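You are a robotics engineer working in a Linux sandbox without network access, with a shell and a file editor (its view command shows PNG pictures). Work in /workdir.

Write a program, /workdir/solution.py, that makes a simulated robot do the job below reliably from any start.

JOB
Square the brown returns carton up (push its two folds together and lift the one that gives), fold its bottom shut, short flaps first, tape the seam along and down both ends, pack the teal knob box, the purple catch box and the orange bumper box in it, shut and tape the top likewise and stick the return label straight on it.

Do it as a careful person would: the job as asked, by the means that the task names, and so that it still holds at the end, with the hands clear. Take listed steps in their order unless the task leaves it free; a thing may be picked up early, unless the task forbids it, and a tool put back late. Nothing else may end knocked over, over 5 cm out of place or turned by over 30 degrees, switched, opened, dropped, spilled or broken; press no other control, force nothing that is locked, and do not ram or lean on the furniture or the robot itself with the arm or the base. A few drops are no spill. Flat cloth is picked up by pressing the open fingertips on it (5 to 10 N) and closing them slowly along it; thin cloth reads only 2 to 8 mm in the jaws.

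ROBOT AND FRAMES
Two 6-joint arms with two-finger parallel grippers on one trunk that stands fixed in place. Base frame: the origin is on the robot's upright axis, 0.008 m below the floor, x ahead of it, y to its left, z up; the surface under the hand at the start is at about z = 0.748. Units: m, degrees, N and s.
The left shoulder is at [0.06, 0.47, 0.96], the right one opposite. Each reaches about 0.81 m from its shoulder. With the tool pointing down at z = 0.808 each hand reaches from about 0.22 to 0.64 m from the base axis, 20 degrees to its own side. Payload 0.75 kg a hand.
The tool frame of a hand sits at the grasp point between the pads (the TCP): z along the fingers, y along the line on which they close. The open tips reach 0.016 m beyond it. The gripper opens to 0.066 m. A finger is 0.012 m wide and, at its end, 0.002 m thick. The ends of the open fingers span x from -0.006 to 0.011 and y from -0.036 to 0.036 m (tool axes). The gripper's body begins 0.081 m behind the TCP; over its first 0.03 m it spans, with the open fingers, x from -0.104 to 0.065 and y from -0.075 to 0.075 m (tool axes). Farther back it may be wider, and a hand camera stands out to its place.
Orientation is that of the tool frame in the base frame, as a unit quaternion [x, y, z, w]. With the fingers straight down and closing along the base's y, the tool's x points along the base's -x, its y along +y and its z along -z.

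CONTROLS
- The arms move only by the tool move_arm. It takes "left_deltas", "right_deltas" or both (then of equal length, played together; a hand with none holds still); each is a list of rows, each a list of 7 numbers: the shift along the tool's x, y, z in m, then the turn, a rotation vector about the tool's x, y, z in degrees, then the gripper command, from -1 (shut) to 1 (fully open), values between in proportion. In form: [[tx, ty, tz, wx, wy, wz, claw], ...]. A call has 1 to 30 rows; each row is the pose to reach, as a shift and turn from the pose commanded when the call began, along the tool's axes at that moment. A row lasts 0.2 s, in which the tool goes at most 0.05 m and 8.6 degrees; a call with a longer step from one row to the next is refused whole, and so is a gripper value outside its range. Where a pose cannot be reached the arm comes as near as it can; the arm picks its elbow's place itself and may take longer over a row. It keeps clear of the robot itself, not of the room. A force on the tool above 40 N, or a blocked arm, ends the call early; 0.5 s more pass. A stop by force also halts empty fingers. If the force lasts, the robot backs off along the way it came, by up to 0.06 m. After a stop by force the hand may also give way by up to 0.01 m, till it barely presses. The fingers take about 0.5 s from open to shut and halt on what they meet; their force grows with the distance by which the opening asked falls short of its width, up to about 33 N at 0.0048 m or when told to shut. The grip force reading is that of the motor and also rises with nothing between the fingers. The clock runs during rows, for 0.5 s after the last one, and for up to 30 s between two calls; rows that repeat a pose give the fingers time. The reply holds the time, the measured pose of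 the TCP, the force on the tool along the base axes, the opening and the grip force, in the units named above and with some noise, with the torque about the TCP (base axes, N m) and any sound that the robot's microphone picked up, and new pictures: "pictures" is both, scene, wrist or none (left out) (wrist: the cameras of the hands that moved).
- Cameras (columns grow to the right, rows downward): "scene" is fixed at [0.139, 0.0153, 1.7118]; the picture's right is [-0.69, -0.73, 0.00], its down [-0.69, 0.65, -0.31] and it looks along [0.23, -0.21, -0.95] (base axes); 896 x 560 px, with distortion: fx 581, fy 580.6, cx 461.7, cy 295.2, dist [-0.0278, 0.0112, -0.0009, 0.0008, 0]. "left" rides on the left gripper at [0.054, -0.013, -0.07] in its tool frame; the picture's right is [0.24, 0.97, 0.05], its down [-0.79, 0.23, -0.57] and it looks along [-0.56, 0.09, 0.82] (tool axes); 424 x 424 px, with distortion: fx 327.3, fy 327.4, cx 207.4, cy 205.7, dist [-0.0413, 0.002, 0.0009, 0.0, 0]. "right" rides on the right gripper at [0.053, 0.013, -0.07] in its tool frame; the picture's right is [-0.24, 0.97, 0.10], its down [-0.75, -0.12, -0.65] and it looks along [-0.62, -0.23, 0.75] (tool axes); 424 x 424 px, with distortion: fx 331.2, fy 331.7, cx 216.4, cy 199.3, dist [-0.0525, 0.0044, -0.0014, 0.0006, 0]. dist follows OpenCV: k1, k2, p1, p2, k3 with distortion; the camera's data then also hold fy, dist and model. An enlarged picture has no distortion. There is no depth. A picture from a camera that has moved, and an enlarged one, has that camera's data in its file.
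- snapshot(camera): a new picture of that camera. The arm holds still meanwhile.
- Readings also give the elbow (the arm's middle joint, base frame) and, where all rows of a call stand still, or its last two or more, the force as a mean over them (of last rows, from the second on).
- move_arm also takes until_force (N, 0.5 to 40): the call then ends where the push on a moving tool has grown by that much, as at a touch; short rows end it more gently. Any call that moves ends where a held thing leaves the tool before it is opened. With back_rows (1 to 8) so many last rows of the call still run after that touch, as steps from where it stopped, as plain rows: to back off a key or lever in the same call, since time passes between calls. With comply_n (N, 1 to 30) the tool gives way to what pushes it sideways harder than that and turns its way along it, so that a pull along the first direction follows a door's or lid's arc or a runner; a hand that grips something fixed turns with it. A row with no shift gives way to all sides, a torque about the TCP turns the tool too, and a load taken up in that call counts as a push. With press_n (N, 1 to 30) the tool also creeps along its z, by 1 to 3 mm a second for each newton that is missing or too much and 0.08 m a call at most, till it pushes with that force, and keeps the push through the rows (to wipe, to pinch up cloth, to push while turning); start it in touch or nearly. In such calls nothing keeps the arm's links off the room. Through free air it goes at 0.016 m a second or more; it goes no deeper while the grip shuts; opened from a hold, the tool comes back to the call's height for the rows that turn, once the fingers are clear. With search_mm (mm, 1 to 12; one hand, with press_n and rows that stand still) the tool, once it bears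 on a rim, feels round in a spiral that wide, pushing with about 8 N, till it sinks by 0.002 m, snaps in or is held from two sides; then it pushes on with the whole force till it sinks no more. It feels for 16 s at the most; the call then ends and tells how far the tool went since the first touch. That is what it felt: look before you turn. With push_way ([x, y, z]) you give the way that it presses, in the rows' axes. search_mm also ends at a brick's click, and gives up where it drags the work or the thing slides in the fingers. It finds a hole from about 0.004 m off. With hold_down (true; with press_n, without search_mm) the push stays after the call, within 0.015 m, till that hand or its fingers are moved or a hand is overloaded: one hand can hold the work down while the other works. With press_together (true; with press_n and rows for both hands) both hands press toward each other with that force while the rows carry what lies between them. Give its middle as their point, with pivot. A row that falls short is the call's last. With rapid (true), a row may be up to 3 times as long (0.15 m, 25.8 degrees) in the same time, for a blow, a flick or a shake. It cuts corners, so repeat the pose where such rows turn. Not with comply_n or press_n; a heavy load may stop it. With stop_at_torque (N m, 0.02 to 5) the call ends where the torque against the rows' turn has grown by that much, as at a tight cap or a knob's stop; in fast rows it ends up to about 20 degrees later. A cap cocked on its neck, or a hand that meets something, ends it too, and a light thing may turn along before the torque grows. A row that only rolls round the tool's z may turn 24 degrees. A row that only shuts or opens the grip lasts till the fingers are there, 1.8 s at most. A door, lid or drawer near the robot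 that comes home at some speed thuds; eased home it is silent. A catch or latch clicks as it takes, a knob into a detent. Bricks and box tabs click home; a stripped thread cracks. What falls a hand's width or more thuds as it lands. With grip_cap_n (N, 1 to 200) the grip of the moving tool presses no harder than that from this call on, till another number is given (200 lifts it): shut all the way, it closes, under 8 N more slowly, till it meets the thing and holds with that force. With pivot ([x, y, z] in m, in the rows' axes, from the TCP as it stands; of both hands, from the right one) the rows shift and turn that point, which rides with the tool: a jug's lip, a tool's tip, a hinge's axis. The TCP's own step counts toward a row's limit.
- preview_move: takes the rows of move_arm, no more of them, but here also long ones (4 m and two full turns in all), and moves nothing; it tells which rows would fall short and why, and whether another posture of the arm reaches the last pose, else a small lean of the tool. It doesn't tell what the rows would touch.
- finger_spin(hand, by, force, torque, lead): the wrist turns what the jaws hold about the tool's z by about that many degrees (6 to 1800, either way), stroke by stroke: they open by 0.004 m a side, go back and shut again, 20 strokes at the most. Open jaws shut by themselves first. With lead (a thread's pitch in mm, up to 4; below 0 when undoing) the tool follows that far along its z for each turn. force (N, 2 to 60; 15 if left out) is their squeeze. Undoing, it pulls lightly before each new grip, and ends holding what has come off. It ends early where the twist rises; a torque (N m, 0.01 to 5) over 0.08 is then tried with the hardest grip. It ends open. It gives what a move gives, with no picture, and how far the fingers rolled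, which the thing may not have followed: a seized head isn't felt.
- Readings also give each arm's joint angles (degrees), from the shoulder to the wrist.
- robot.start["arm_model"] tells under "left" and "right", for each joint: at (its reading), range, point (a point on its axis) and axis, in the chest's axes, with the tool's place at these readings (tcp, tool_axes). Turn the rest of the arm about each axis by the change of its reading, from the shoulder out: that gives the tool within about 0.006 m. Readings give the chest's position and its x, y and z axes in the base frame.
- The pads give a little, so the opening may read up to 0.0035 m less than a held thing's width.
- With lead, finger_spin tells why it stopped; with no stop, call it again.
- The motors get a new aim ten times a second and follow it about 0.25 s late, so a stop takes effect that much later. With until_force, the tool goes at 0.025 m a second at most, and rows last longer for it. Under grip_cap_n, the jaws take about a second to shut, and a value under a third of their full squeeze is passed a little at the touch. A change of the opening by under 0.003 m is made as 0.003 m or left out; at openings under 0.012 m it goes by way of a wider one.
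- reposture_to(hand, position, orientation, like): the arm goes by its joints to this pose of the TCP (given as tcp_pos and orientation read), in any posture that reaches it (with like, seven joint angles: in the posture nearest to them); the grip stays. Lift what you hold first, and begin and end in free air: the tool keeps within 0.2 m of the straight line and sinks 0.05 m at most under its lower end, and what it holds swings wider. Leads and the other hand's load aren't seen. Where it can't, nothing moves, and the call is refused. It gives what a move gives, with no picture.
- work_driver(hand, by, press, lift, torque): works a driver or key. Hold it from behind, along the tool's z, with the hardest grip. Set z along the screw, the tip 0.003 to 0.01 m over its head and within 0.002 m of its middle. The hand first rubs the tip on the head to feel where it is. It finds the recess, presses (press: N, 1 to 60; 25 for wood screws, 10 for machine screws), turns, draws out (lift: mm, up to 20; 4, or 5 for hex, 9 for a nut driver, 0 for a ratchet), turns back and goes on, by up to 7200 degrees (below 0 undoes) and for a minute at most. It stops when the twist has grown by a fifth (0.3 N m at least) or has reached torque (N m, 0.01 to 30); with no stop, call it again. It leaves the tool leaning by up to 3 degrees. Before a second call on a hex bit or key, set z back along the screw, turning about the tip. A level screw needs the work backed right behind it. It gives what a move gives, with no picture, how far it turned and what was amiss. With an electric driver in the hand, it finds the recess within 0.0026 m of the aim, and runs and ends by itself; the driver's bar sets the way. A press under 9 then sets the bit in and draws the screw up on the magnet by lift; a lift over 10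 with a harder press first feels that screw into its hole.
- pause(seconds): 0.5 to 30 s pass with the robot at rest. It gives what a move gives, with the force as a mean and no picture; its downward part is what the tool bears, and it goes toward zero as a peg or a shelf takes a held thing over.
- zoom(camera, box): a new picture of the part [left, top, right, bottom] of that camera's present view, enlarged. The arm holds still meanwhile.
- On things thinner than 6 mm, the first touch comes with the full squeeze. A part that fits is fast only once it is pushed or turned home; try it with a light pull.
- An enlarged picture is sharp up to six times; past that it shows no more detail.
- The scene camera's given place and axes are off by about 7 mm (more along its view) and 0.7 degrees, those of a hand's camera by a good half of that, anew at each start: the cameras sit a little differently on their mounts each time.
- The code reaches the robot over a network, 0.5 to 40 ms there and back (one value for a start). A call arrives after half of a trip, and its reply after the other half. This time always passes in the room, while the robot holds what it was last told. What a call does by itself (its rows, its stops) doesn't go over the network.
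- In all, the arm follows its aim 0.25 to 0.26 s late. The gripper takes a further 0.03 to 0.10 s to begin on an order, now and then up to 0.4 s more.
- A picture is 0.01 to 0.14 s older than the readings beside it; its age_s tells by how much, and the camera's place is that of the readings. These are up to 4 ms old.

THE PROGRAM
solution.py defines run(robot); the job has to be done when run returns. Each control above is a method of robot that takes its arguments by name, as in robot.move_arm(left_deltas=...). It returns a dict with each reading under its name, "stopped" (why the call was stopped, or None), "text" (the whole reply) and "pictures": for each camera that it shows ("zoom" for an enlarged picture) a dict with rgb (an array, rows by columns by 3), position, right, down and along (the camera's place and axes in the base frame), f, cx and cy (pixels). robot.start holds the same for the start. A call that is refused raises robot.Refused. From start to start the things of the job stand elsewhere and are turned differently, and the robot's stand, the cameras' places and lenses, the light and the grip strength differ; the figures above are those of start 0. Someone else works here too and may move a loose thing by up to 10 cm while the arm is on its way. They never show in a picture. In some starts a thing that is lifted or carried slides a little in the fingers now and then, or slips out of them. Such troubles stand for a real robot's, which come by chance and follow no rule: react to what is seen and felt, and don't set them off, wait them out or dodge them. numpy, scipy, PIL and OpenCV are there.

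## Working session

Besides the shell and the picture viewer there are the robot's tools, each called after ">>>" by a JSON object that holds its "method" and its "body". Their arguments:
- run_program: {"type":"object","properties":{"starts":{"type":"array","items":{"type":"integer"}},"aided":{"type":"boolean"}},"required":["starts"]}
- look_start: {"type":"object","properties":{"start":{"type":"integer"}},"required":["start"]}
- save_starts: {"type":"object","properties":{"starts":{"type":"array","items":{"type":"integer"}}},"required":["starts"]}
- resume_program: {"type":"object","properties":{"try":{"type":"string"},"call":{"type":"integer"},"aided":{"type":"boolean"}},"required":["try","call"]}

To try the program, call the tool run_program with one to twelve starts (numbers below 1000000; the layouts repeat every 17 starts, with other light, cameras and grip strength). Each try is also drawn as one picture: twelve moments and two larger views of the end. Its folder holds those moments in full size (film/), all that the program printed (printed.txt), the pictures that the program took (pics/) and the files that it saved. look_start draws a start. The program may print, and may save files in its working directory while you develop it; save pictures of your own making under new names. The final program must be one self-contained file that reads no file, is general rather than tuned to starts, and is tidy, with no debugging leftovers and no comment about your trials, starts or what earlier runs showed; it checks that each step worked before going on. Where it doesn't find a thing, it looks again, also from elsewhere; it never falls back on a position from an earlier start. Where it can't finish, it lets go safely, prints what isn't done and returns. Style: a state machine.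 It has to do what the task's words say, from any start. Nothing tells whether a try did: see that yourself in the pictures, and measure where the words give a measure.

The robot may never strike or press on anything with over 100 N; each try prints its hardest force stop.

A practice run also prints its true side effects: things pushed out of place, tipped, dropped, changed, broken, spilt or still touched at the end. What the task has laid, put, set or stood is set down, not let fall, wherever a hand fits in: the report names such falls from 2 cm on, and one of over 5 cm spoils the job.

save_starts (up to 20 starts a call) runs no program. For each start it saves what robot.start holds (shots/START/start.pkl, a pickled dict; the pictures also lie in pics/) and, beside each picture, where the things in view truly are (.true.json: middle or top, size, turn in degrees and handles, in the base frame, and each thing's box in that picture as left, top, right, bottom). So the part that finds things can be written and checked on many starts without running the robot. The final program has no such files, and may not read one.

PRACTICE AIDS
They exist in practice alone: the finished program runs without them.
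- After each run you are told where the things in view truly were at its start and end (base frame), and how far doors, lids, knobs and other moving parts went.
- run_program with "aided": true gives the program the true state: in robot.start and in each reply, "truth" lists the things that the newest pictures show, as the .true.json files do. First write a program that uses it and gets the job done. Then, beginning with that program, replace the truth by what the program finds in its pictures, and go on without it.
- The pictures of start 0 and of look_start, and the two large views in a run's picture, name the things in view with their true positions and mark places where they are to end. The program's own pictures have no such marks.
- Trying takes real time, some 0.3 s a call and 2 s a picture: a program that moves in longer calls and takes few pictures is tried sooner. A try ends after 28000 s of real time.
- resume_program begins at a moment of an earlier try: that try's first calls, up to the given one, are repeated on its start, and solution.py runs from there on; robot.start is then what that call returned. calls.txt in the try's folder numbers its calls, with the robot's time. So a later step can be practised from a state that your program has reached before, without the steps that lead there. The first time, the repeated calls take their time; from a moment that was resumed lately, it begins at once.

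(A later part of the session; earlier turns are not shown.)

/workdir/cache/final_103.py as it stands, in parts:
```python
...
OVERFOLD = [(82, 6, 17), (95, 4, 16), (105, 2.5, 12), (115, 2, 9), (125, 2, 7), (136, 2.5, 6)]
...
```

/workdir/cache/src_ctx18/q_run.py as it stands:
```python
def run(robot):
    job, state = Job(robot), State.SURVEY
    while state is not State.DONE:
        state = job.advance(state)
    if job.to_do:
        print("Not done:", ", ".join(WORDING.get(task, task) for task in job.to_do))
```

View /workdir/v/a.jpg

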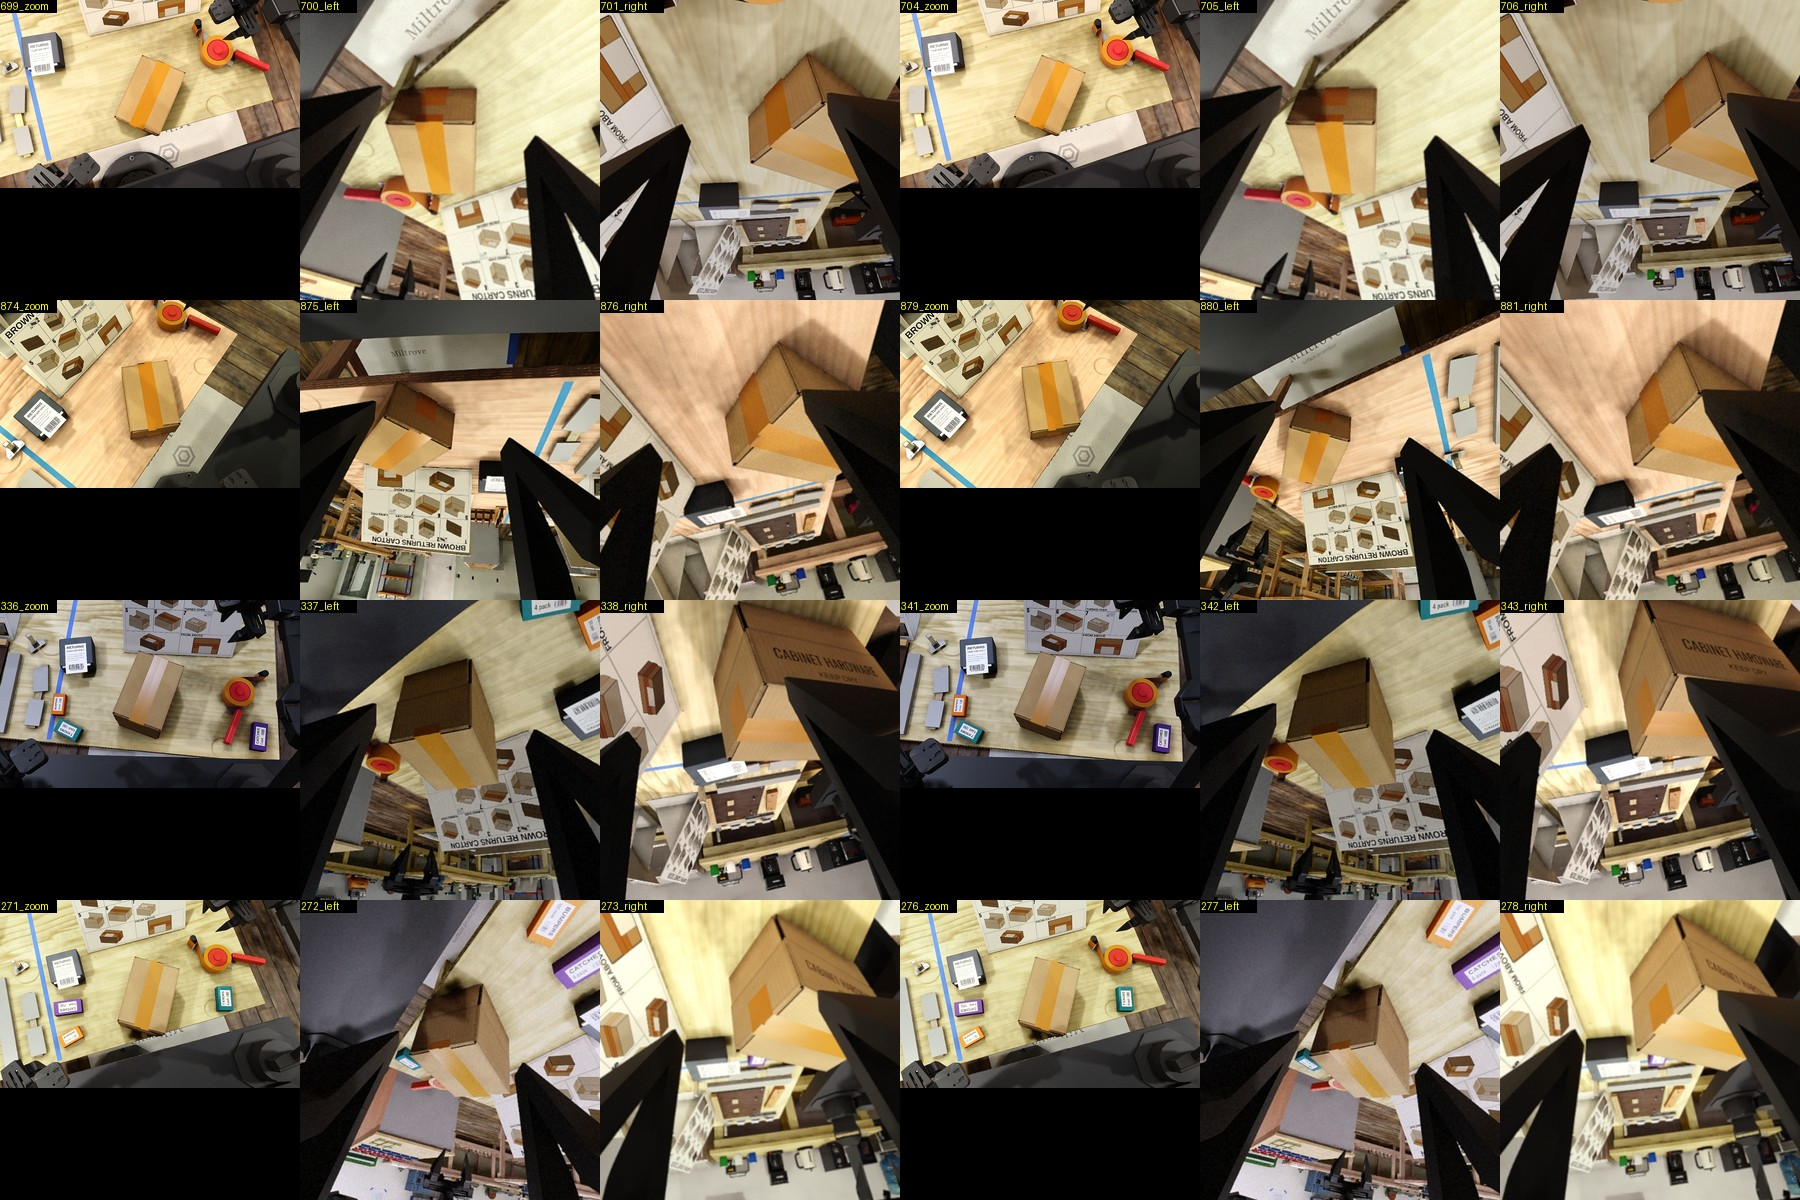

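>>> {"method": "run_program", "body": {"starts": [724,741,758,719,723,714], "aided": true}}

```text
start 724: the program ran to its end; ended at 182 s after 84 calls; force stops 0; side effects: none; picture: runs/109_start724/film.png
truly, at the start (base frame, m): brown returns carton middle [0.531, -0.137, 0.748], turned -105.0 degrees; teal knob box middle [0.402, 0.041, 0.764], turned 4.0 degrees; brown returns carton inside top [0.488, -0.126, 0.825], turned -105.0 degrees; purple catch box middle [0.544, 0.079, 0.763], turned -51.0 degrees; orange bumper box middle [0.406, 0.161, 0.761], turned -22.0 degrees; return label middle [0.656, 0.113, 0.822], turned -89.0 degrees; brown returns carton back bottom flap middle [0.406, -0.259, 0.758], turned to 0.0 degrees (shut 90.0, open 0.0); brown returns carton back wall middle [0.492, -0.282, 0.758], turned to 178.0 degrees (shut 90.0, open 0.0); brown returns carton front bottom flap middle [0.445, -0.114, 0.748], turned to 0.0 degrees (shut 90.0, open 0.0); brown returns carton left bottom flap middle [0.458, -0.081, 0.755], turned to 0.0 degrees (shut 90.0, open 0.0); brown returns carton left wall middle [0.54, -0.103, 0.755], turned to 2.0 degrees (shut 90.0, open 0.0); brown returns carton back top flap middle [0.577, -0.305, 0.758], turned to 0.0 degrees (shut 90.0, open 0.0); brown returns carton front top flap middle [0.617, -0.16, 0.748], turned to 0.0 degrees (shut 90.0, open 0.0); brown returns carton left top flap middle [0.622, -0.125, 0.755], turned to 0.0 degrees (shut 90.0, open 0.0); door panel middle [0.396, 0.278, 0.762], turned -9.0 degrees; red tape gun middle [0.555, -0.502, 0.776], turned 8.0 degrees
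truly, at the end (base frame, m): brown returns carton middle [0.45, -0.141, 0.748], turned -108.0 degrees; teal knob box middle [0.387, 0.089, 0.764], turned 64.0 degrees; purple catch box middle [0.547, 0.081, 0.763], turned -55.0 degrees; orange bumper box middle [0.406, 0.161, 0.761], turned -22.0 degrees; return label middle [0.656, 0.113, 0.822], turned -89.0 degrees; brown returns carton right wall middle [0.417, -0.244, 0.825], turned to 92.8 degrees (shut 90.0, open 0.0); brown returns carton right bottom flap middle [0.336, -0.218, 0.825], turned to -0.0 degrees (shut 90.0, open 0.0); brown returns carton right top flap middle [0.497, -0.27, 0.825], turned to -0.0 degrees (shut 90.0, open 0.0); brown returns carton back wall middle [0.452, -0.134, 0.902], turned to 87.2 degrees (shut 90.0, open 0.0); brown returns carton back bottom flap middle [0.367, -0.107, 0.902], turned to 0.0 degrees (shut 90.0, open 0.0); brown returns carton left bottom flap middle [0.404, -0.005, 0.825], turned to 0.0 degrees (shut 90.0, open 0.0); brown returns carton back top flap middle [0.536, -0.161, 0.902], turned to 0.0 degrees (shut 90.0, open 0.0); brown returns carton left wall middle [0.485, -0.031, 0.825], turned to 92.8 degrees (shut 90.0, open 0.0); brown returns carton front bottom flap middle [0.365, -0.114, 0.748], turned to 0.1 degrees (shut 90.0, open 0.0); brown returns carton left top flap middle [0.566, -0.057, 0.825], turned to 0.0 degrees (shut 90.0, open 0.0); door panel middle [0.396, 0.278, 0.762], turned -9.0 degrees
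truly, parts that move: brown returns carton back bottom flap turns from 90 (shut) to 0 (open) degrees: 0 at the start, 0 to 0 on the way, 0 at the end; brown returns carton back wall turns from 90 (shut) to 0 (open) degrees: 178 at the start, 45 to 178 on the way, 87.2 at the end; brown returns carton front bottom flap turns from 90 (shut) to 0 (open) degrees: 0 at the start, 0 to 0.1 on the way, 0.1 at the end; brown returns carton left bottom flap turns from 90 (shut) to 0 (open) degrees: 0 at the start, 0 to 0 on the way, 0 at the end; brown returns carton left wall turns from 90 (shut) to 0 (open) degrees: 2 at the start, 2 to 135 on the way, 92.8 at the end; brown returns carton back top flap turns from 90 (shut) to 0 (open) degrees: 0 at the start, 0 to 0 on the way, 0 at the end; brown returns carton front top flap turns from 90 (shut) to 0 (open) degrees: 0 at the start, 0 to 0 on the way, 0 at the end; brown returns carton left top flap turns from 90 (shut) to 0 (open) degrees: 0 at the start, 0 to 0 on the way, 0 at the end

start 741: the program ran to its end; ended at 186 s after 90 calls; force stops 0; side effects: none; picture: runs/109_start741/film.png
truly, at the start (base frame, m): brown returns carton middle [0.531, -0.137, 0.748], turned -105.0 degrees; teal knob box middle [0.402, 0.041, 0.764], turned 4.0 degrees; brown returns carton inside top [0.488, -0.126, 0.825], turned -105.0 degrees; purple catch box middle [0.544, 0.079, 0.763], turned -51.0 degrees; orange bumper box middle [0.406, 0.161, 0.761], turned -22.0 degrees; return label middle [0.656, 0.113, 0.822], turned -89.0 degrees; door panel middle [0.396, 0.278, 0.762], turned -9.0 degrees; door panel middle [0.546, 0.284, 0.762], turned 4.0 degrees; plain stile middle [0.507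, 0.386, 0.757], turned -177.0 degrees; brown returns carton back bottom flap middle [0.406, -0.259, 0.758], turned to 0.0 degrees (shut 90.0, open 0.0); brown returns carton left bottom flap middle [0.458, -0.081, 0.755], turned to 0.0 degrees (shut 90.0, open 0.0); brown returns carton front bottom flap middle [0.445, -0.114, 0.748], turned to 0.0 degrees (shut 90.0, open 0.0); label feeder middle [0.682, 0.114, 0.784], turned -89.0 degrees; press-in hinge middle [0.688, 0.248, 0.782], turned -90.0 degrees; brown returns carton back wall middle [0.492, -0.282, 0.758], turned to 178.0 degrees (shut 90.0, open 0.0); brown returns carton left wall middle [0.54, -0.103, 0.755], turned to 2.0 degrees (shut 90.0, open 0.0)
truly, at the end (base frame, m): brown returns carton middle [0.464, -0.136, 0.748], turned -105.0 degrees; teal knob box middle [0.388, 0.087, 0.764], turned 64.0 degrees; purple catch box middle [0.544, 0.079, 0.763], turned -51.0 degrees; orange bumper box middle [0.406, 0.161, 0.761], turned -22.0 degrees; return label middle [0.656, 0.113, 0.822], turned -89.0 degrees; brown returns carton right bottom flap middle [0.353, -0.218, 0.825], turned to -0.0 degrees (shut 90.0, open 0.0); brown returns carton right wall middle [0.435, -0.241, 0.825], turned to 92.5 degrees (shut 90.0, open 0.0); brown returns carton back bottom flap middle [0.38, -0.106, 0.902], turned to 0.0 degrees (shut 90.0, open 0.0); brown returns carton back wall middle [0.466, -0.129, 0.902], turned to 87.5 degrees (shut 90.0, open 0.0); brown returns carton right top flap middle [0.517, -0.263, 0.825], turned to -0.0 degrees (shut 90.0, open 0.0); brown returns carton left bottom flap middle [0.412, -0.003, 0.825], turned to 0.0 degrees (shut 90.0, open 0.0); brown returns carton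 back top flap middle [0.551, -0.153, 0.902], turned to 0.0 degrees (shut 90.0, open 0.0); brown returns carton left wall middle [0.494, -0.025, 0.825], turned to 92.5 degrees (shut 90.0, open 0.0); brown returns carton front bottom flap middle [0.378, -0.113, 0.748], turned to 0.1 degrees (shut 90.0, open 0.0); door panel middle [0.396, 0.278, 0.762], turned -9.0 degrees; brown returns carton front top flap middle [0.55, -0.159, 0.748], turned to 0.0 degrees (shut 90.0, open 0.0)
truly, parts that move: brown returns carton back bottom flap turns from 90 (shut) to 0 (open) degrees: 0 at the start, 0 to 0 on the way, 0 at the end; brown returns carton left bottom flap turns from 90 (shut) to 0 (open) degrees: 0 at the start, 0 to 0 on the way, 0 at the end; brown returns carton front bottom flap turns from 90 (shut) to 0 (open) degrees: 0 at the start, 0 to 0.1 on the way, 0.1 at the end; brown returns carton back wall turns from 90 (shut) to 0 (open) degrees: 178 at the start, 45.1 to 178 on the way, 87.5 at the end; brown returns carton left wall turns from 90 (shut) to 0 (open) degrees: 2 at the start, 2 to 134.9 on the way, 92.5 at the end; brown returns carton back top flap turns from 90 (shut) to 0 (open) degrees: 0 at the start, 0 to 0 on the way, 0 at the end; brown returns carton right bottom flap turns from 90 (shut) to 0 (open) degrees: -0 at the start, -0 to -0 on the way, -0 at the end; brown returns carton right wall turns from 90 (shut) to 0 (open) degrees: 2 at the start, 2 to 134.9 on the way, 92.5 at the end

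start 758: the program ran to its end; ended at 179 s after 83 calls; force stops 0; side effects: none; picture: runs/109_start758/film.png
truly, at the start (base frame, m): teal knob box middle [0.402, 0.041, 0.764], turned 4.0 degrees; brown returns carton inside top [0.488, -0.126, 0.825], turned -105.0 degrees; purple catch box middle [0.544, 0.079, 0.763], turned -51.0 degrees; orange bumper box middle [0.406, 0.161, 0.761], turned -22.0 degrees; return label middle [0.656, 0.113, 0.822], turned -89.0 degrees; brown returns carton back bottom flap middle [0.406, -0.259, 0.758], turned to 0.0 degrees (shut 90.0, open 0.0); brown returns carton front bottom flap middle [0.445, -0.114, 0.748], turned to 0.0 degrees (shut 90.0, open 0.0); brown returns carton back wall middle [0.492, -0.282, 0.758], turned to 178.0 degrees (shut 90.0, open 0.0); brown returns carton left bottom flap middle [0.458, -0.081, 0.755], turned to 0.0 degrees (shut 90.0, open 0.0); brown returns carton left wall middle [0.54, -0.103, 0.755], turned to 2.0 degrees (shut 90.0, open 0.0); door panel middle [0.396, 0.278, 0.762], turned -9.0 degrees; brown returns carton back top flap middle [0.577, -0.305, 0.758], turned to 0.0 degrees (shut 90.0, open 0.0); brown returns carton front top flap middle [0.617, -0.16, 0.748], turned to 0.0 degrees (shut 90.0, open 0.0); brown returns carton left top flap middle [0.622, -0.125, 0.755], turned to 0.0 degrees (shut 90.0, open 0.0); door panel middle [0.546, 0.284, 0.762], turned 4.0 degrees; plain stile middle [0.507, 0.386, 0.757], turned -177.0 degrees
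truly, at the end (base frame, m): brown returns carton middle [0.454, -0.144, 0.748], turned -105.0 degrees; teal knob box middle [0.386, 0.087, 0.764], turned 64.0 degrees; brown returns carton inside top [0.411, -0.133, 0.825], turned -105.0 degrees; purple catch box middle [0.544, 0.079, 0.763], turned -51.0 degrees; orange bumper box middle [0.406, 0.161, 0.761], turned -22.0 degrees; return label middle [0.656, 0.113, 0.822], turned -89.0 degrees; brown returns carton right bottom flap middle [0.344, -0.227, 0.825], turned to 0.0 degrees (shut 90.0, open 0.0); brown returns carton right wall middle [0.426, -0.249, 0.825], turned to 92.8 degrees (shut 90.0, open 0.0); brown returns carton back bottom flap middle [0.37, -0.114, 0.902], turned to 0.0 degrees (shut 90.0, open 0.0); brown returns carton right top flap middle [0.508, -0.271, 0.825], turned to -0.0 degrees (shut 90.0, open 0.0); brown returns carton back wall middle [0.456, -0.137, 0.902], turned to 87.2 degrees (shut 90.0, open 0.0); brown returns carton left bottom flap middle [0.402, -0.011, 0.825], turned to -0.0 degrees (shut 90.0, open 0.0); brown returns carton back top flap middle [0.542, -0.16, 0.902], turned to 0.0 degrees (shut 90.0, open 0.0); brown returns carton left wall middle [0.484, -0.033, 0.825], turned to 92.8 degrees (shut 90.0, open 0.0); brown returns carton front bottom flap middle [0.368, -0.122, 0.748], turned to 0.1 degrees (shut 90.0, open 0.0); brown returns carton front top flap middle [0.54, -0.167, 0.748], turned to 0.1 degrees (shut 90.0, open 0.0)
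truly, parts that move: brown returns carton back bottom flap turns from 90 (shut) to 0 (open) degrees: 0 at the start, 0 to 0 on the way, 0 at the end; brown returns carton front bottom flap turns from 90 (shut) to 0 (open) degrees: 0 at the start, 0 to 0.1 on the way, 0.1 at the end; brown returns carton back wall turns from 90 (shut) to 0 (open) degrees: 178 at the start, 45 to 178 on the way, 87.2 at the end; brown returns carton left bottom flap turns from 90 (shut) to 0 (open) degrees: 0 at the start, 0 to 0 on the way, -0 at the end; brown returns carton left wall turns from 90 (shut) to 0 (open) degrees: 2 at the start, 2 to 135 on the way, 92.8 at the end; brown returns carton back top flap turns from 90 (shut) to 0 (open) degrees: 0 at the start, 0 to 0 on the way, 0 at the end; brown returns carton front top flap turns from 90 (shut) to 0 (open) degrees: 0 at the start, 0 to 0.1 on the way, 0.1 at the end; brown returns carton left top flap turns from 90 (shut) to 0 (open) degrees: 0 at the start, 0 to 0 on the way, 0 at the end

start 719: the program ran to its end; ended at 184 s after 89 calls; force stops 0; side effects: none; picture: runs/109_start719/film.png
truly, at the start (base frame, m): brown returns carton middle [0.453, -0.269, 0.737], turned -94.0 degrees; teal knob box middle [0.331, -0.033, 0.754], turned -3.0 degrees; brown returns carton inside top [0.409, -0.266, 0.814], turned -94.0 degrees; purple catch box middle [0.469, 0.028, 0.753], turned 57.0 degrees; orange bumper box middle [0.331, 0.08, 0.751], turned 60.0 degrees; return label middle [0.586, -0.016, 0.81], turned -82.0 degrees; brown returns carton back bottom flap middle [0.354, -0.412, 0.746], turned to 0.0 degrees (shut 90.0, open 0.0); brown returns carton front bottom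 flap middle [0.365, -0.263, 0.737], turned to 0.0 degrees (shut 90.0, open 0.0); brown returns carton back wall middle [0.442, -0.419, 0.746], turned to 178.0 degrees (shut 90.0, open 0.0); brown returns carton left bottom flap middle [0.371, -0.228, 0.743], turned to 0.0 degrees (shut 90.0, open 0.0); door panel middle [0.372, 0.175, 0.75], turned -17.0 degrees; brown returns carton left wall middle [0.456, -0.234, 0.743], turned to 2.0 degrees (shut 90.0, open 0.0); brown returns carton back top flap middle [0.531, -0.425, 0.746], turned to 0.0 degrees (shut 90.0, open 0.0); brown returns carton front top flap middle [0.542, -0.275, 0.737], turned to 0.0 degrees (shut 90.0, open 0.0); brown returns carton left top flap middle [0.54, -0.24, 0.743], turned to 0.0 degrees (shut 90.0, open 0.0); door panel middle [0.515, 0.164, 0.75], turned -5.0 degrees
truly, at the end (base frame, m): brown returns carton middle [0.422, -0.237, 0.737], turned -94.0 degrees; teal knob box middle [0.41, 0.075, 0.754], turned 56.0 degrees; purple catch box middle [0.476, 0.032, 0.753], turned 57.0 degrees; orange bumper box middle [0.331, 0.08, 0.751], turned 60.0 degrees; return label middle [0.586, -0.016, 0.81], turned -82.0 degrees; brown returns carton right bottom flap middle [0.33, -0.338, 0.814], turned to 0.0 degrees (shut 90.0, open 0.0); brown returns carton back bottom flap middle [0.334, -0.223, 0.89], turned to 0.0 degrees (shut 90.0, open 0.0); brown returns carton right wall middle [0.415, -0.344, 0.814], turned to 92.8 degrees (shut 90.0, open 0.0); brown returns carton back wall middle [0.423, -0.229, 0.89], turned to 87.2 degrees (shut 90.0, open 0.0); brown returns carton right top flap middle [0.499, -0.35, 0.814], turned to -0.0 degrees (shut 90.0, open 0.0); brown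 returns carton back top flap middle [0.511, -0.235, 0.89], turned to 0.0 degrees (shut 90.0, open 0.0); brown returns carton front bottom flap middle [0.334, -0.23, 0.737], turned to 0.0 degrees (shut 90.0, open 0.0); brown returns carton left bottom flap middle [0.346, -0.115, 0.814], turned to 0.0 degrees (shut 90.0, open 0.0); brown returns carton left wall middle [0.43, -0.121, 0.814], turned to 92.8 degrees (shut 90.0, open 0.0); door panel middle [0.372, 0.175, 0.75], turned -17.0 degrees; brown returns carton front top flap middle [0.511, -0.243, 0.737], turned to 0.3 degrees (shut 90.0, open 0.0)
truly, parts that move: brown returns carton back bottom flap turns from 90 (shut) to 0 (open) degrees: 0 at the start, 0 to 0 on the way, 0 at the end; brown returns carton front bottom flap turns from 90 (shut) to 0 (open) degrees: 0 at the start, 0 to 0 on the way, 0 at the end; brown returns carton back wall turns from 90 (shut) to 0 (open) degrees: 178 at the start, 45 to 178 on the way, 87.2 at the end; brown returns carton left bottom flap turns from 90 (shut) to 0 (open) degrees: 0 at the start, 0 to 0 on the way, 0 at the end; brown returns carton left wall turns from 90 (shut) to 0 (open) degrees: 2 at the start, 2 to 135 on the way, 92.8 at the end; brown returns carton back top flap turns from 90 (shut) to 0 (open) degrees: 0 at the start, 0 to 0 on the way, 0 at the end; brown returns carton front top flap turns from 90 (shut) to 0 (open) degrees: 0 at the start, 0 to 0.3 on the way, 0.3 at the end; brown returns carton left top flap turns from 90 (shut) to 0 (open) degrees: 0 at the start, 0 to 1.3 on the way, 1.3 at the end

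start 723: the program ran to its end; ended at 181 s after 93 calls; force stops 0; side effects: none; picture: runs/109_start723/film.png
truly, at the start (base frame, m): brown returns carton middle [0.319, -0.143, 0.752], turned -79.0 degrees; teal knob box middle [0.265, 0.038, 0.768], turned 31.0 degrees; brown returns carton inside top [0.275, -0.151, 0.828], turned -79.0 degrees; purple catch box middle [0.44, 0.148, 0.767], turned -107.0 degrees; orange bumper box middle [0.31, 0.184, 0.765], turned -117.0 degrees; return label middle [0.561, 0.104, 0.825], turned -99.0 degrees; brown returns carton left bottom flap middle [0.229, -0.124, 0.758], turned to 0.0 degrees (shut 90.0, open 0.0); brown returns carton left wall middle [0.312, -0.108, 0.758], turned to 2.0 degrees (shut 90.0, open 0.0); brown returns carton front bottom flap middle [0.232, -0.16, 0.752], turned to 0.0 degrees (shut 90.0, open 0.0); brown returns carton left top flap middle [0.396, -0.092, 0.758], turned to 0.0 degrees (shut 90.0, open 0.0); brown returns carton front top flap middle [0.406, -0.126, 0.752], turned to 0.0 degrees (shut 90.0, open 0.0); brown returns carton back bottom flap middle [0.26, -0.307, 0.761], turned to 0.0 degrees (shut 90.0, open 0.0); brown returns carton back wall middle [0.347, -0.29, 0.761], turned to 178.0 degrees (shut 90.0, open 0.0); brown returns carton back top flap middle [0.434, -0.273, 0.761], turned to 0.0 degrees (shut 90.0, open 0.0); door panel middle [0.32, 0.315, 0.765], turned -19.0 degrees; label feeder middle [0.587, 0.1, 0.787], turned -99.0 degrees
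truly, at the end (base frame, m): brown returns carton middle [0.326, -0.103, 0.752], turned -80.0 degrees; teal knob box middle [0.496, -0.007, 0.768], turned -25.0 degrees; brown returns carton inside top [0.282, -0.11, 0.828], turned -80.0 degrees; purple catch box middle [0.44, 0.148, 0.767], turned -107.0 degrees; orange bumper box middle [0.31, 0.184, 0.765], turned -117.0 degrees; return label middle [0.561, 0.104, 0.825], turned -99.0 degrees; brown returns carton right bottom flap middle [0.26, -0.223, 0.828], turned to 0.0 degrees (shut 90.0, open 0.0); brown returns carton right wall middle [0.344, -0.209, 0.829], turned to 92.8 degrees (shut 90.0, open 0.0); brown returns carton back bottom flap middle [0.237, -0.11, 0.905], turned to -0.1 degrees (shut 90.0, open 0.0); brown returns carton back wall middle [0.325, -0.095, 0.905], turned to 87.2 degrees (shut 90.0, open 0.0); brown returns carton right top flap middle [0.428, -0.195, 0.828], turned to 0.0 degrees (shut 90.0, open 0.0); brown returns carton left wall middle [0.307, 0.011, 0.828], turned to 92.8 degrees (shut 90.0, open 0.0); brown returns carton left bottom flap middle [0.223, -0.004, 0.828], turned to 1.3 degrees (shut 90.0, open 0.0); brown returns carton left top flap middle [0.391, 0.025, 0.828], turned to -0.0 degrees (shut 90.0, open 0.0); brown returns carton back top flap middle [0.412, -0.081, 0.905], turned to 0.0 degrees (shut 90.0, open 0.0); brown returns carton front bottom flap middle [0.239, -0.117, 0.752], turned to 0.0 degrees (shut 90.0, open 0.0)
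truly, parts that move: brown returns carton left bottom flap turns from 90 (shut) to 0 (open) degrees: 0 at the start, 0 to 5.2 on the way, 1.3 at the end; brown returns carton left wall turns from 90 (shut) to 0 (open) degrees: 2 at the start, 2 to 135 on the way, 92.8 at the end; brown returns carton front bottom flap turns from 90 (shut) to 0 (open) degrees: 0 at the start, 0 to 0 on the way, 0 at the end; brown returns carton left top flap turns from 90 (shut) to 0 (open) degrees: 0 at the start, 0 to 0 on the way, -0 at the end; brown returns carton front top flap turns from 90 (shut) to 0 (open) degrees: 0 at the start, 0 to 0 on the way, 0 at the end; brown returns carton back bottom flap turns from 90 (shut) to 0 (open) degrees: 0 at the start, -0.1 to 0 on the way, -0.1 at the end; brown returns carton back wall turns from 90 (shut) to 0 (open) degrees: 178 at the start, 45 to 178 on the way, 87.2 at the end; brown returns carton back top flap turns from 90 (shut) to 0 (open) degrees: 0 at the start, 0 to 0 on the way, 0 at the end

start 714: the program ran to its end; ended at 299 s after 169 calls; force stops 0; side effects: none; picture: runs/109_start714/film.png
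truly, at the start (base frame, m): brown returns carton middle [0.357, -0.201, 0.75], turned -76.0 degrees; teal knob box middle [0.276, 0.021, 0.766], turned 25.0 degrees; brown returns carton inside top [0.313, -0.212, 0.826], turned -76.0 degrees; purple catch box middle [0.389, 0.064, 0.765], turned 85.0 degrees; orange bumper box middle [0.256, 0.129, 0.763], turned 48.0 degrees; return label middle [0.53, 0.081, 0.823], turned -108.0 degrees; brown returns carton back wall middle [0.393, -0.346, 0.759], turned to 178.0 degrees (shut 90.0, open 0.0); brown returns carton back top flap middle [0.479, -0.325, 0.759], turned to 0.0 degrees (shut 90.0, open 0.0); brown returns carton back bottom flap middle [0.307, -0.368, 0.759], turned to 0.0 degrees (shut 90.0, open 0.0); brown returns carton front top flap middle [0.443, -0.179, 0.75], turned to 0.0 degrees (shut 90.0, open 0.0); brown returns carton left wall middle [0.348, -0.167, 0.756], turned to 2.0 degrees (shut 90.0, open 0.0); door panel middle [0.26, 0.218, 0.763], turned 4.0 degrees; brown returns carton left top flap middle [0.43, -0.146, 0.756], turned to 0.0 degrees (shut 90.0, open 0.0); brown returns carton front bottom flap middle [0.27, -0.223, 0.75], turned to 0.0 degrees (shut 90.0, open 0.0); brown returns carton left bottom flap middle [0.266, -0.188, 0.756], turned to 0.0 degrees (shut 90.0, open 0.0); carton leaflet middle [0.675, -0.238, 0.88], turned -84.0 degrees
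truly, at the end (base frame, m): brown returns carton middle [0.376, -0.226, 0.75], turned -73.0 degrees; teal knob box middle [0.276, 0.021, 0.766], turned 25.0 degrees; purple catch box middle [0.389, 0.064, 0.765], turned 85.0 degrees; orange bumper box middle [0.256, 0.129, 0.763], turned 48.0 degrees; return label middle [0.53, 0.081, 0.823], turned -108.0 degrees; brown returns carton left bottom flap middle [0.261, -0.14, 0.826], turned to -0.2 degrees (shut 90.0, open 0.0); brown returns carton left wall middle [0.343, -0.115, 0.826], turned to 92.8 degrees (shut 90.0, open 0.0); brown returns carton back bottom flap middle [0.289, -0.245, 0.903], turned to 0.3 degrees (shut 90.0, open 0.0); brown returns carton back wall middle [0.374, -0.219, 0.903], turned to 87.2 degrees (shut 90.0, open 0.0); brown returns carton left top flap middle [0.424, -0.091, 0.826], turned to -0.1 degrees (shut 90.0, open 0.0); brown returns carton back top flap middle [0.459, -0.193, 0.903], turned to 0.3 degrees (shut 90.0, open 0.0); door panel middle [0.26, 0.218, 0.763], turned 4.0 degrees; brown returns carton front bottom flap middle [0.291, -0.252, 0.75], turned to 0.3 degrees (shut 90.0, open 0.0); brown returns carton right bottom flap middle [0.326, -0.354, 0.826], turned to 0.1 degrees (shut 90.0, open 0.0); brown returns carton right wall middle [0.407, -0.33, 0.827], turned to 92.8 degrees (shut 90.0, open 0.0); door panel middle [0.395, 0.228, 0.763], turned 4.0 degrees
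truly, parts that move: brown returns carton back wall turns from 90 (shut) to 0 (open) degrees: 178 at the start, 45 to 178 on the way, 87.2 at the end; brown returns carton back top flap turns from 90 (shut) to 0 (open) degrees: 0 at the start, 0 to 0.3 on the way, 0.3 at the end; brown returns carton back bottom flap turns from 90 (shut) to 0 (open) degrees: 0 at the start, 0 to 0.3 on the way, 0.3 at the end; brown returns carton front top flap turns from 90 (shut) to 0 (open) degrees: 0 at the start, 0 to 0.3 on the way, 0.3 at the end; brown returns carton left wall turns from 90 (shut) to 0 (open) degrees: 2 at the start, 2 to 135 on the way, 92.8 at the end; brown returns carton left top flap turns from 90 (shut) to 0 (open) degrees: 0 at the start, -0.1 to 0 on the way, -0.1 at the end; brown returns carton front bottom flap turns from 90 (shut) to 0 (open) degrees: 0 at the start, 0 to 0.3 on the way, 0.3 at the end; brown returns carton left bottom flap turns from 90 (shut) to 0 (open) degrees: 0 at the start, -0.2 to 0 on the way, -0.2 at the end
```

```bash
cd /workdir && for r in runs/109_*; do [ -f $r/log.txt ] && echo "$r $(( ${r##*start} % 17 )) $(awk '/STATE OPEN_UP/{p=1} /STATE SET_IN_PLACE/{p=0} p' $r/log.txt | grep -E '\] T ' | grep -E 'LW=(2[5-9]|[3-9][0-9]|1[0-9][0-9])' | sed -E 's/.* T (\[[^ ]*\]) (\[[^ ]*\]).*LW=([0-9]+).*/\1\2=\3/' | tr '\n' ' ' | cut -c1-230)"; done; ./FAILS 109
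```

```text
runs/109_start714 0 [0,2,0][-9,6,0]=30 [-1,3,0][-6,6,-2]=78 [-1,1,1][-2,-1,-2]=82 [-1,1,1][-5,8,2]=103 [-1,1,1][-3,-3,-1]=135 
runs/109_start719 5 [8,5,0][-5,10,1]=31 [5,3,0][-3,6,0]=78 [1,1,-1][-4,5,-1]=85 [1,1,-1][-4,12,0]=105 [1,1,-1][-1,1,0]=135 
runs/109_start723 9 [1,1,0][-5,5,0]=29 [1,0,0][-3,4,1]=78 [-1,1,-1][-1,1,1]=84 [-1,1,-1][-3,7,4]=104 [-1,1,-1][1,-1,-1]=135 
runs/109_start724 10 [7,6,0][-4,10,0]=27 [6,4,0][-2,4,-1]=76 [0,1,0][0,-1,0]=83 [0,1,0][1,5,4]=102 [0,1,0][-4,0,-6]=135 
runs/109_start741 10 [9,8,0][-5,12,0]=26 [8,7,0][-1,5,-1]=76 [0,1,0][0,0,0]=81 [0,1,0][0,6,5]=101 [0,1,0][-2,2,-6]=135 
runs/109_start758 10 [9,6,0][-4,11,0]=29 [8,5,0][-1,4,0]=78 [-1,2,2][0,1,0]=84 [-1,2,2][0,6,4]=103 [-1,2,2][-1,0,-2]=135 
714 [52 113] FAIL pop_open<open_up ('the carton has not opened');[109 192] FAIL pop_open<open_up ('the carton has not opened');[169 299] TODO ['taping the bottom shut', 'turning over', 'teal knob box', 'purple catch box', 'orange bumper box', 'tap;
719 [89 184] TODO ['taping the bottom shut', 'turning over', 'teal knob box', 'purple catch box', 'orange bumper box', 'tapi;
723 [93 181] TODO ['taping the bottom shut', 'turning over', 'teal knob box', 'purple catch box', 'orange bumper box', 'tapi;
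724 [84 181] TODO ['taping the bottom shut', 'turning over', 'teal knob box', 'purple catch box', 'orange bumper box', 'tapi;
741 [90 186] TODO ['taping the bottom shut', 'turning over', 'teal knob box', 'purple catch box', 'orange bumper box', 'tapi;
758 [83 179] TODO ['taping the bottom shut', 'turning over', 'teal knob box', 'purple catch box', 'orange bumper box', 'tapi;
```

```bash
cd /workdir
awk '/STATE MAKE_ROOM/{p=1} p' runs/109_start714/log.txt | cut -c1-130 | grep -v "^\[[0-9 ]*\] t " | sed 's/ t0$//' | head -84
```

```text
[28 45] ==== STATE MAKE_ROOM
[28 45] drag (0 -0.050)
[31 80] find flat carton (0.356 -0.204 -76 0.749 1.000) 0.364 | [0.357, -0.201, 0.75] -76.0
[33 87] ==== STATE OPEN_UP
[33 87]   ease 0.771
[37 93] find flat carton (0.351 -0.248 -75 0.749 1.000) 0.386 | [0.352, -0.245, 0.75] -75.0
[37 93]   ease 0.797
[39 96] T [-1,0,0] [-4,1,-2] | LW=2 [0.352, -0.245, 0.75] y-75.0
[41 97] T [-2,2,-2] [-3,7,-2] | LW=2 [0.349, -0.239, 0.75] y-75.0
[41 97]   miss -0.00241
[43 98] T [0,-2,2] [-1,-1,-1] | LW=2 [0.35, -0.242, 0.75] y-75.0
[45 100] T [-1,0,-1] [1,-1,0] | LW=2 [0.35, -0.242, 0.75] y-75.0
[47 102] T [-1,1,-2] [-4,6,-2] | LW=2 [0.35, -0.24, 0.75] y-75.0
[47 102]   miss -0.000501
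[49 104] T [1,-2,0] [-19,44,4] | LW=2 [0.35, -0.242, 0.751] y-75.0 t1
[49 104]   push 0.00313 0.05
[52 113] FAIL pop_open<open_up Setback('the carton has not opened')
[53 113] T | LW=2 [0.351, -0.244, 0.753] y-74.0 t2
[53 113] PRINT Setback in OPEN_UP: the carton has not opened
[53 113] ==== STATE RECOVER
[65 127] carton (0.350 -0.245 -75 0.749 1.720 0 0 0 0) 0.403 | LW=2 [0.352, -0.243, 0.75] y-75.0
[65 127] find flat carton (0.350 -0.246 -75 0.749 1.000) 0.47 | [0.352, -0.243, 0.75] -75.0
[65 127] ==== STATE MAKE_ROOM
[65 127] drag (0 -0.015)
[69 140] find flat carton (0.351 -0.246 -75 0.749 1.000) 0.352 | [0.352, -0.243, 0.75] -75.0
[70 147] ==== STATE OPEN_UP
[70 147]   ease 0.879
[74 152] find flat carton (0.347 -0.257 -75 0.749 1.000) 0.403 | [0.348, -0.253, 0.75] -75.0
[74 152]   ease 0.625
[76 155] T [-2,1,-3] [-2,-1,-1] | LW=2 [0.348, -0.253, 0.75] y-75.0
[78 157] T [-2,1,-2] [-5,6,-4] | LW=2 [0.347, -0.248, 0.75] y-75.0
[78 157]   miss -0.00295
[80 158] T [2,-5,7] [-1,0,-3] | LW=2 [0.348, -0.252, 0.75] y-75.0
[82 160] T [-1,2,-2] [2,-1,1] | LW=2 [0.348, -0.252, 0.75] y-75.0
[84 161] T [-1,2,-2] [-4,7,-2] | LW=2 [0.346, -0.248, 0.75] y-74.0
[84 161]   miss 0.0013
[86 163] T [3,-3,5] [0,-2,-1] | LW=2 [0.348, -0.25, 0.75] y-75.0
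[88 165] T [0,0,-2] [2,-1,-2] | LW=2 [0.348, -0.25, 0.75] y-75.0
[90 166] T [-2,0,-2] [-5,5,-5] | LW=2 [0.347, -0.249, 0.75] y-75.0
[90 166]   miss -0.00205
[92 168] T [0,-3,3] [0,0,-3] | LW=2 [0.348, -0.252, 0.75] y-74.0
[94 170] T [-2,-1,0] [1,0,2] | LW=2 [0.348, -0.252, 0.75] y-74.0
[96 171] T [-3,2,-2] [-5,6,-1] | LW=2 [0.347, -0.248, 0.75] y-74.0
[96 171]   miss 0.00283
[98 172] T [-1,-3,5] [0,0,-1] | LW=2 [0.348, -0.251, 0.75] y-74.0
[100 175] T [0,-1,1] [-19,27,-1] | LW=2 [0.339, -0.226, 0.75] y-75.0
[100 175]   push 0.519 0.0324
[102 178] T [0,-3,3] [-20,35,1] | LW=2 [0.338, -0.218, 0.753] y-74.0 t2
[102 178]   push 0.361 0.0418
[104 180] T [1,-4,4] [-21,33,0] | LW=2 [0.337, -0.217, 0.759] y-74.0 t5
[104 180]   push 0.443 0.0423
[106 183] T [-2,-1,1] [-15,28,-2] | LW=2 [0.335, -0.213, 0.75] y-74.0
[106 183]   push 0.0389 0.0312
[109 192] FAIL pop_open<open_up Setback('the carton has not opened')
[110 192] T | LW=2 [0.335, -0.212, 0.753] y-74.0 t2
[110 192] PRINT Setback in OPEN_UP: the carton has not opened
[110 192] ==== STATE RECOVER
[122 206] carton (0.335 -0.215 -75 0.749 1.754 0 0 0 0) 0.411 | LW=2 [0.336, -0.212, 0.75] y-74.0
[122 206] find flat carton (0.334 -0.215 -75 0.749 1.000) 0.484 | [0.336, -0.212, 0.75] -74.0
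[122 206] ==== STATE MAKE_ROOM
[122 206] drag (0.043 -0.025)
[126 222] find flat carton (0.335 -0.215 -75 0.749 1.000) 0.364 | [0.336, -0.212, 0.75] -74.0
[128 229] ==== STATE OPEN_UP
[128 229]   ease 0.961
[132 235] find flat carton (0.375 -0.237 -74 0.749 1.000) 0.402 | [0.376, -0.234, 0.75] -74.0
[132 235]   ease 0.782
[134 238] T [0,-1,-2] [-1,-1,-1] | LW=2 [0.376, -0.234, 0.75] y-74.0
[136 239] T [-1,1,-2] [-5,5,-5] | LW=2 [0.375, -0.229, 0.75] y-74.0
[136 239]   miss -0.00528
[138 240] T [0,-3,5] [-1,-1,-1] | LW=2 [0.375, -0.232, 0.75] y-74.0
[140 242] T [-2,2,-3] [2,-2,0] | LW=2 [0.375, -0.232, 0.75] y-74.0
[142 244] T [-2,3,-2] [-3,5,-4] | LW=2 [0.375, -0.23, 0.75] y-74.0
[142 244]   miss -0.000373
[144 246] T [1,1,0] [-13,2,0] | LW=4 [0.372, -0.226, 0.75] y-75.0
[144 246]   push 1.07 0.00447
[146 248] T [1,2,0] [-13,4,5] | LW=8 [0.373, -0.225, 0.75] y-75.0
[146 248]   push 1.05 0.00518
[148 251] T [1,2,0] [-13,5,5] | LW=16 [0.373, -0.224, 0.75] y-75.0
[148 251]   push 1 0.00596
[150 253] T [0,2,0] [-9,6,0] | LW=30 [0.372, -0.223, 0.75] y-74.0
[150 253]   push 0.89 0.00604
[152 257] T [-1,3,0] [-6,6,-2] | LW=78 [0.373, -0.222, 0.75] y-74.0
[152 257]   push 0.432
[152 257] ==== STATE OVERFOLD
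```

```bash
cd /workdir && python3 wrap.py; python3 final.py; diff solution.py cache/final_103.py; grep -n "BROAD_FACE, " solution.py; grep -n -i -E "start [0-9]|trial|debug|TODO|open\(|pickle|truth" solution.py | head
```

```text
unused local search score
3051 lines; over 130: []
1577c1577
< OVERFOLD = [(88, 5, 17), (95, 4, 16), (105, 2.5, 12), (115, 2, 9), (125, 2, 7), (136, 2.5, 6)]
---
> OVERFOLD = [(82, 6, 17), (95, 4, 16), (105, 2.5, 12), (115, 2, 9), (125, 2, 7), (136, 2.5, 6)]
998:BROAD_FACE, *_ = FACES = (0, 1, 2), (0, 2, 1), (1, 2, 0)  # that a small box may rest on
2296:    require(bench.look(box.name, step_back=True).face == BROAD_FACE, f"the {box.name} has not tipped over")
2378:    require(box.face == BROAD_FACE, f"the {box.name} does not lie flat in the hand")
1642:def place_to_open(bench):
1710:def pop_open(bench, higher):
2897:        goal = place_to_open(bench)
2904:        pop_open(self.bench, (0, -0.0012, 0.0006)[self.setbacks[self.step(State.OPEN_UP)] % 3])
```

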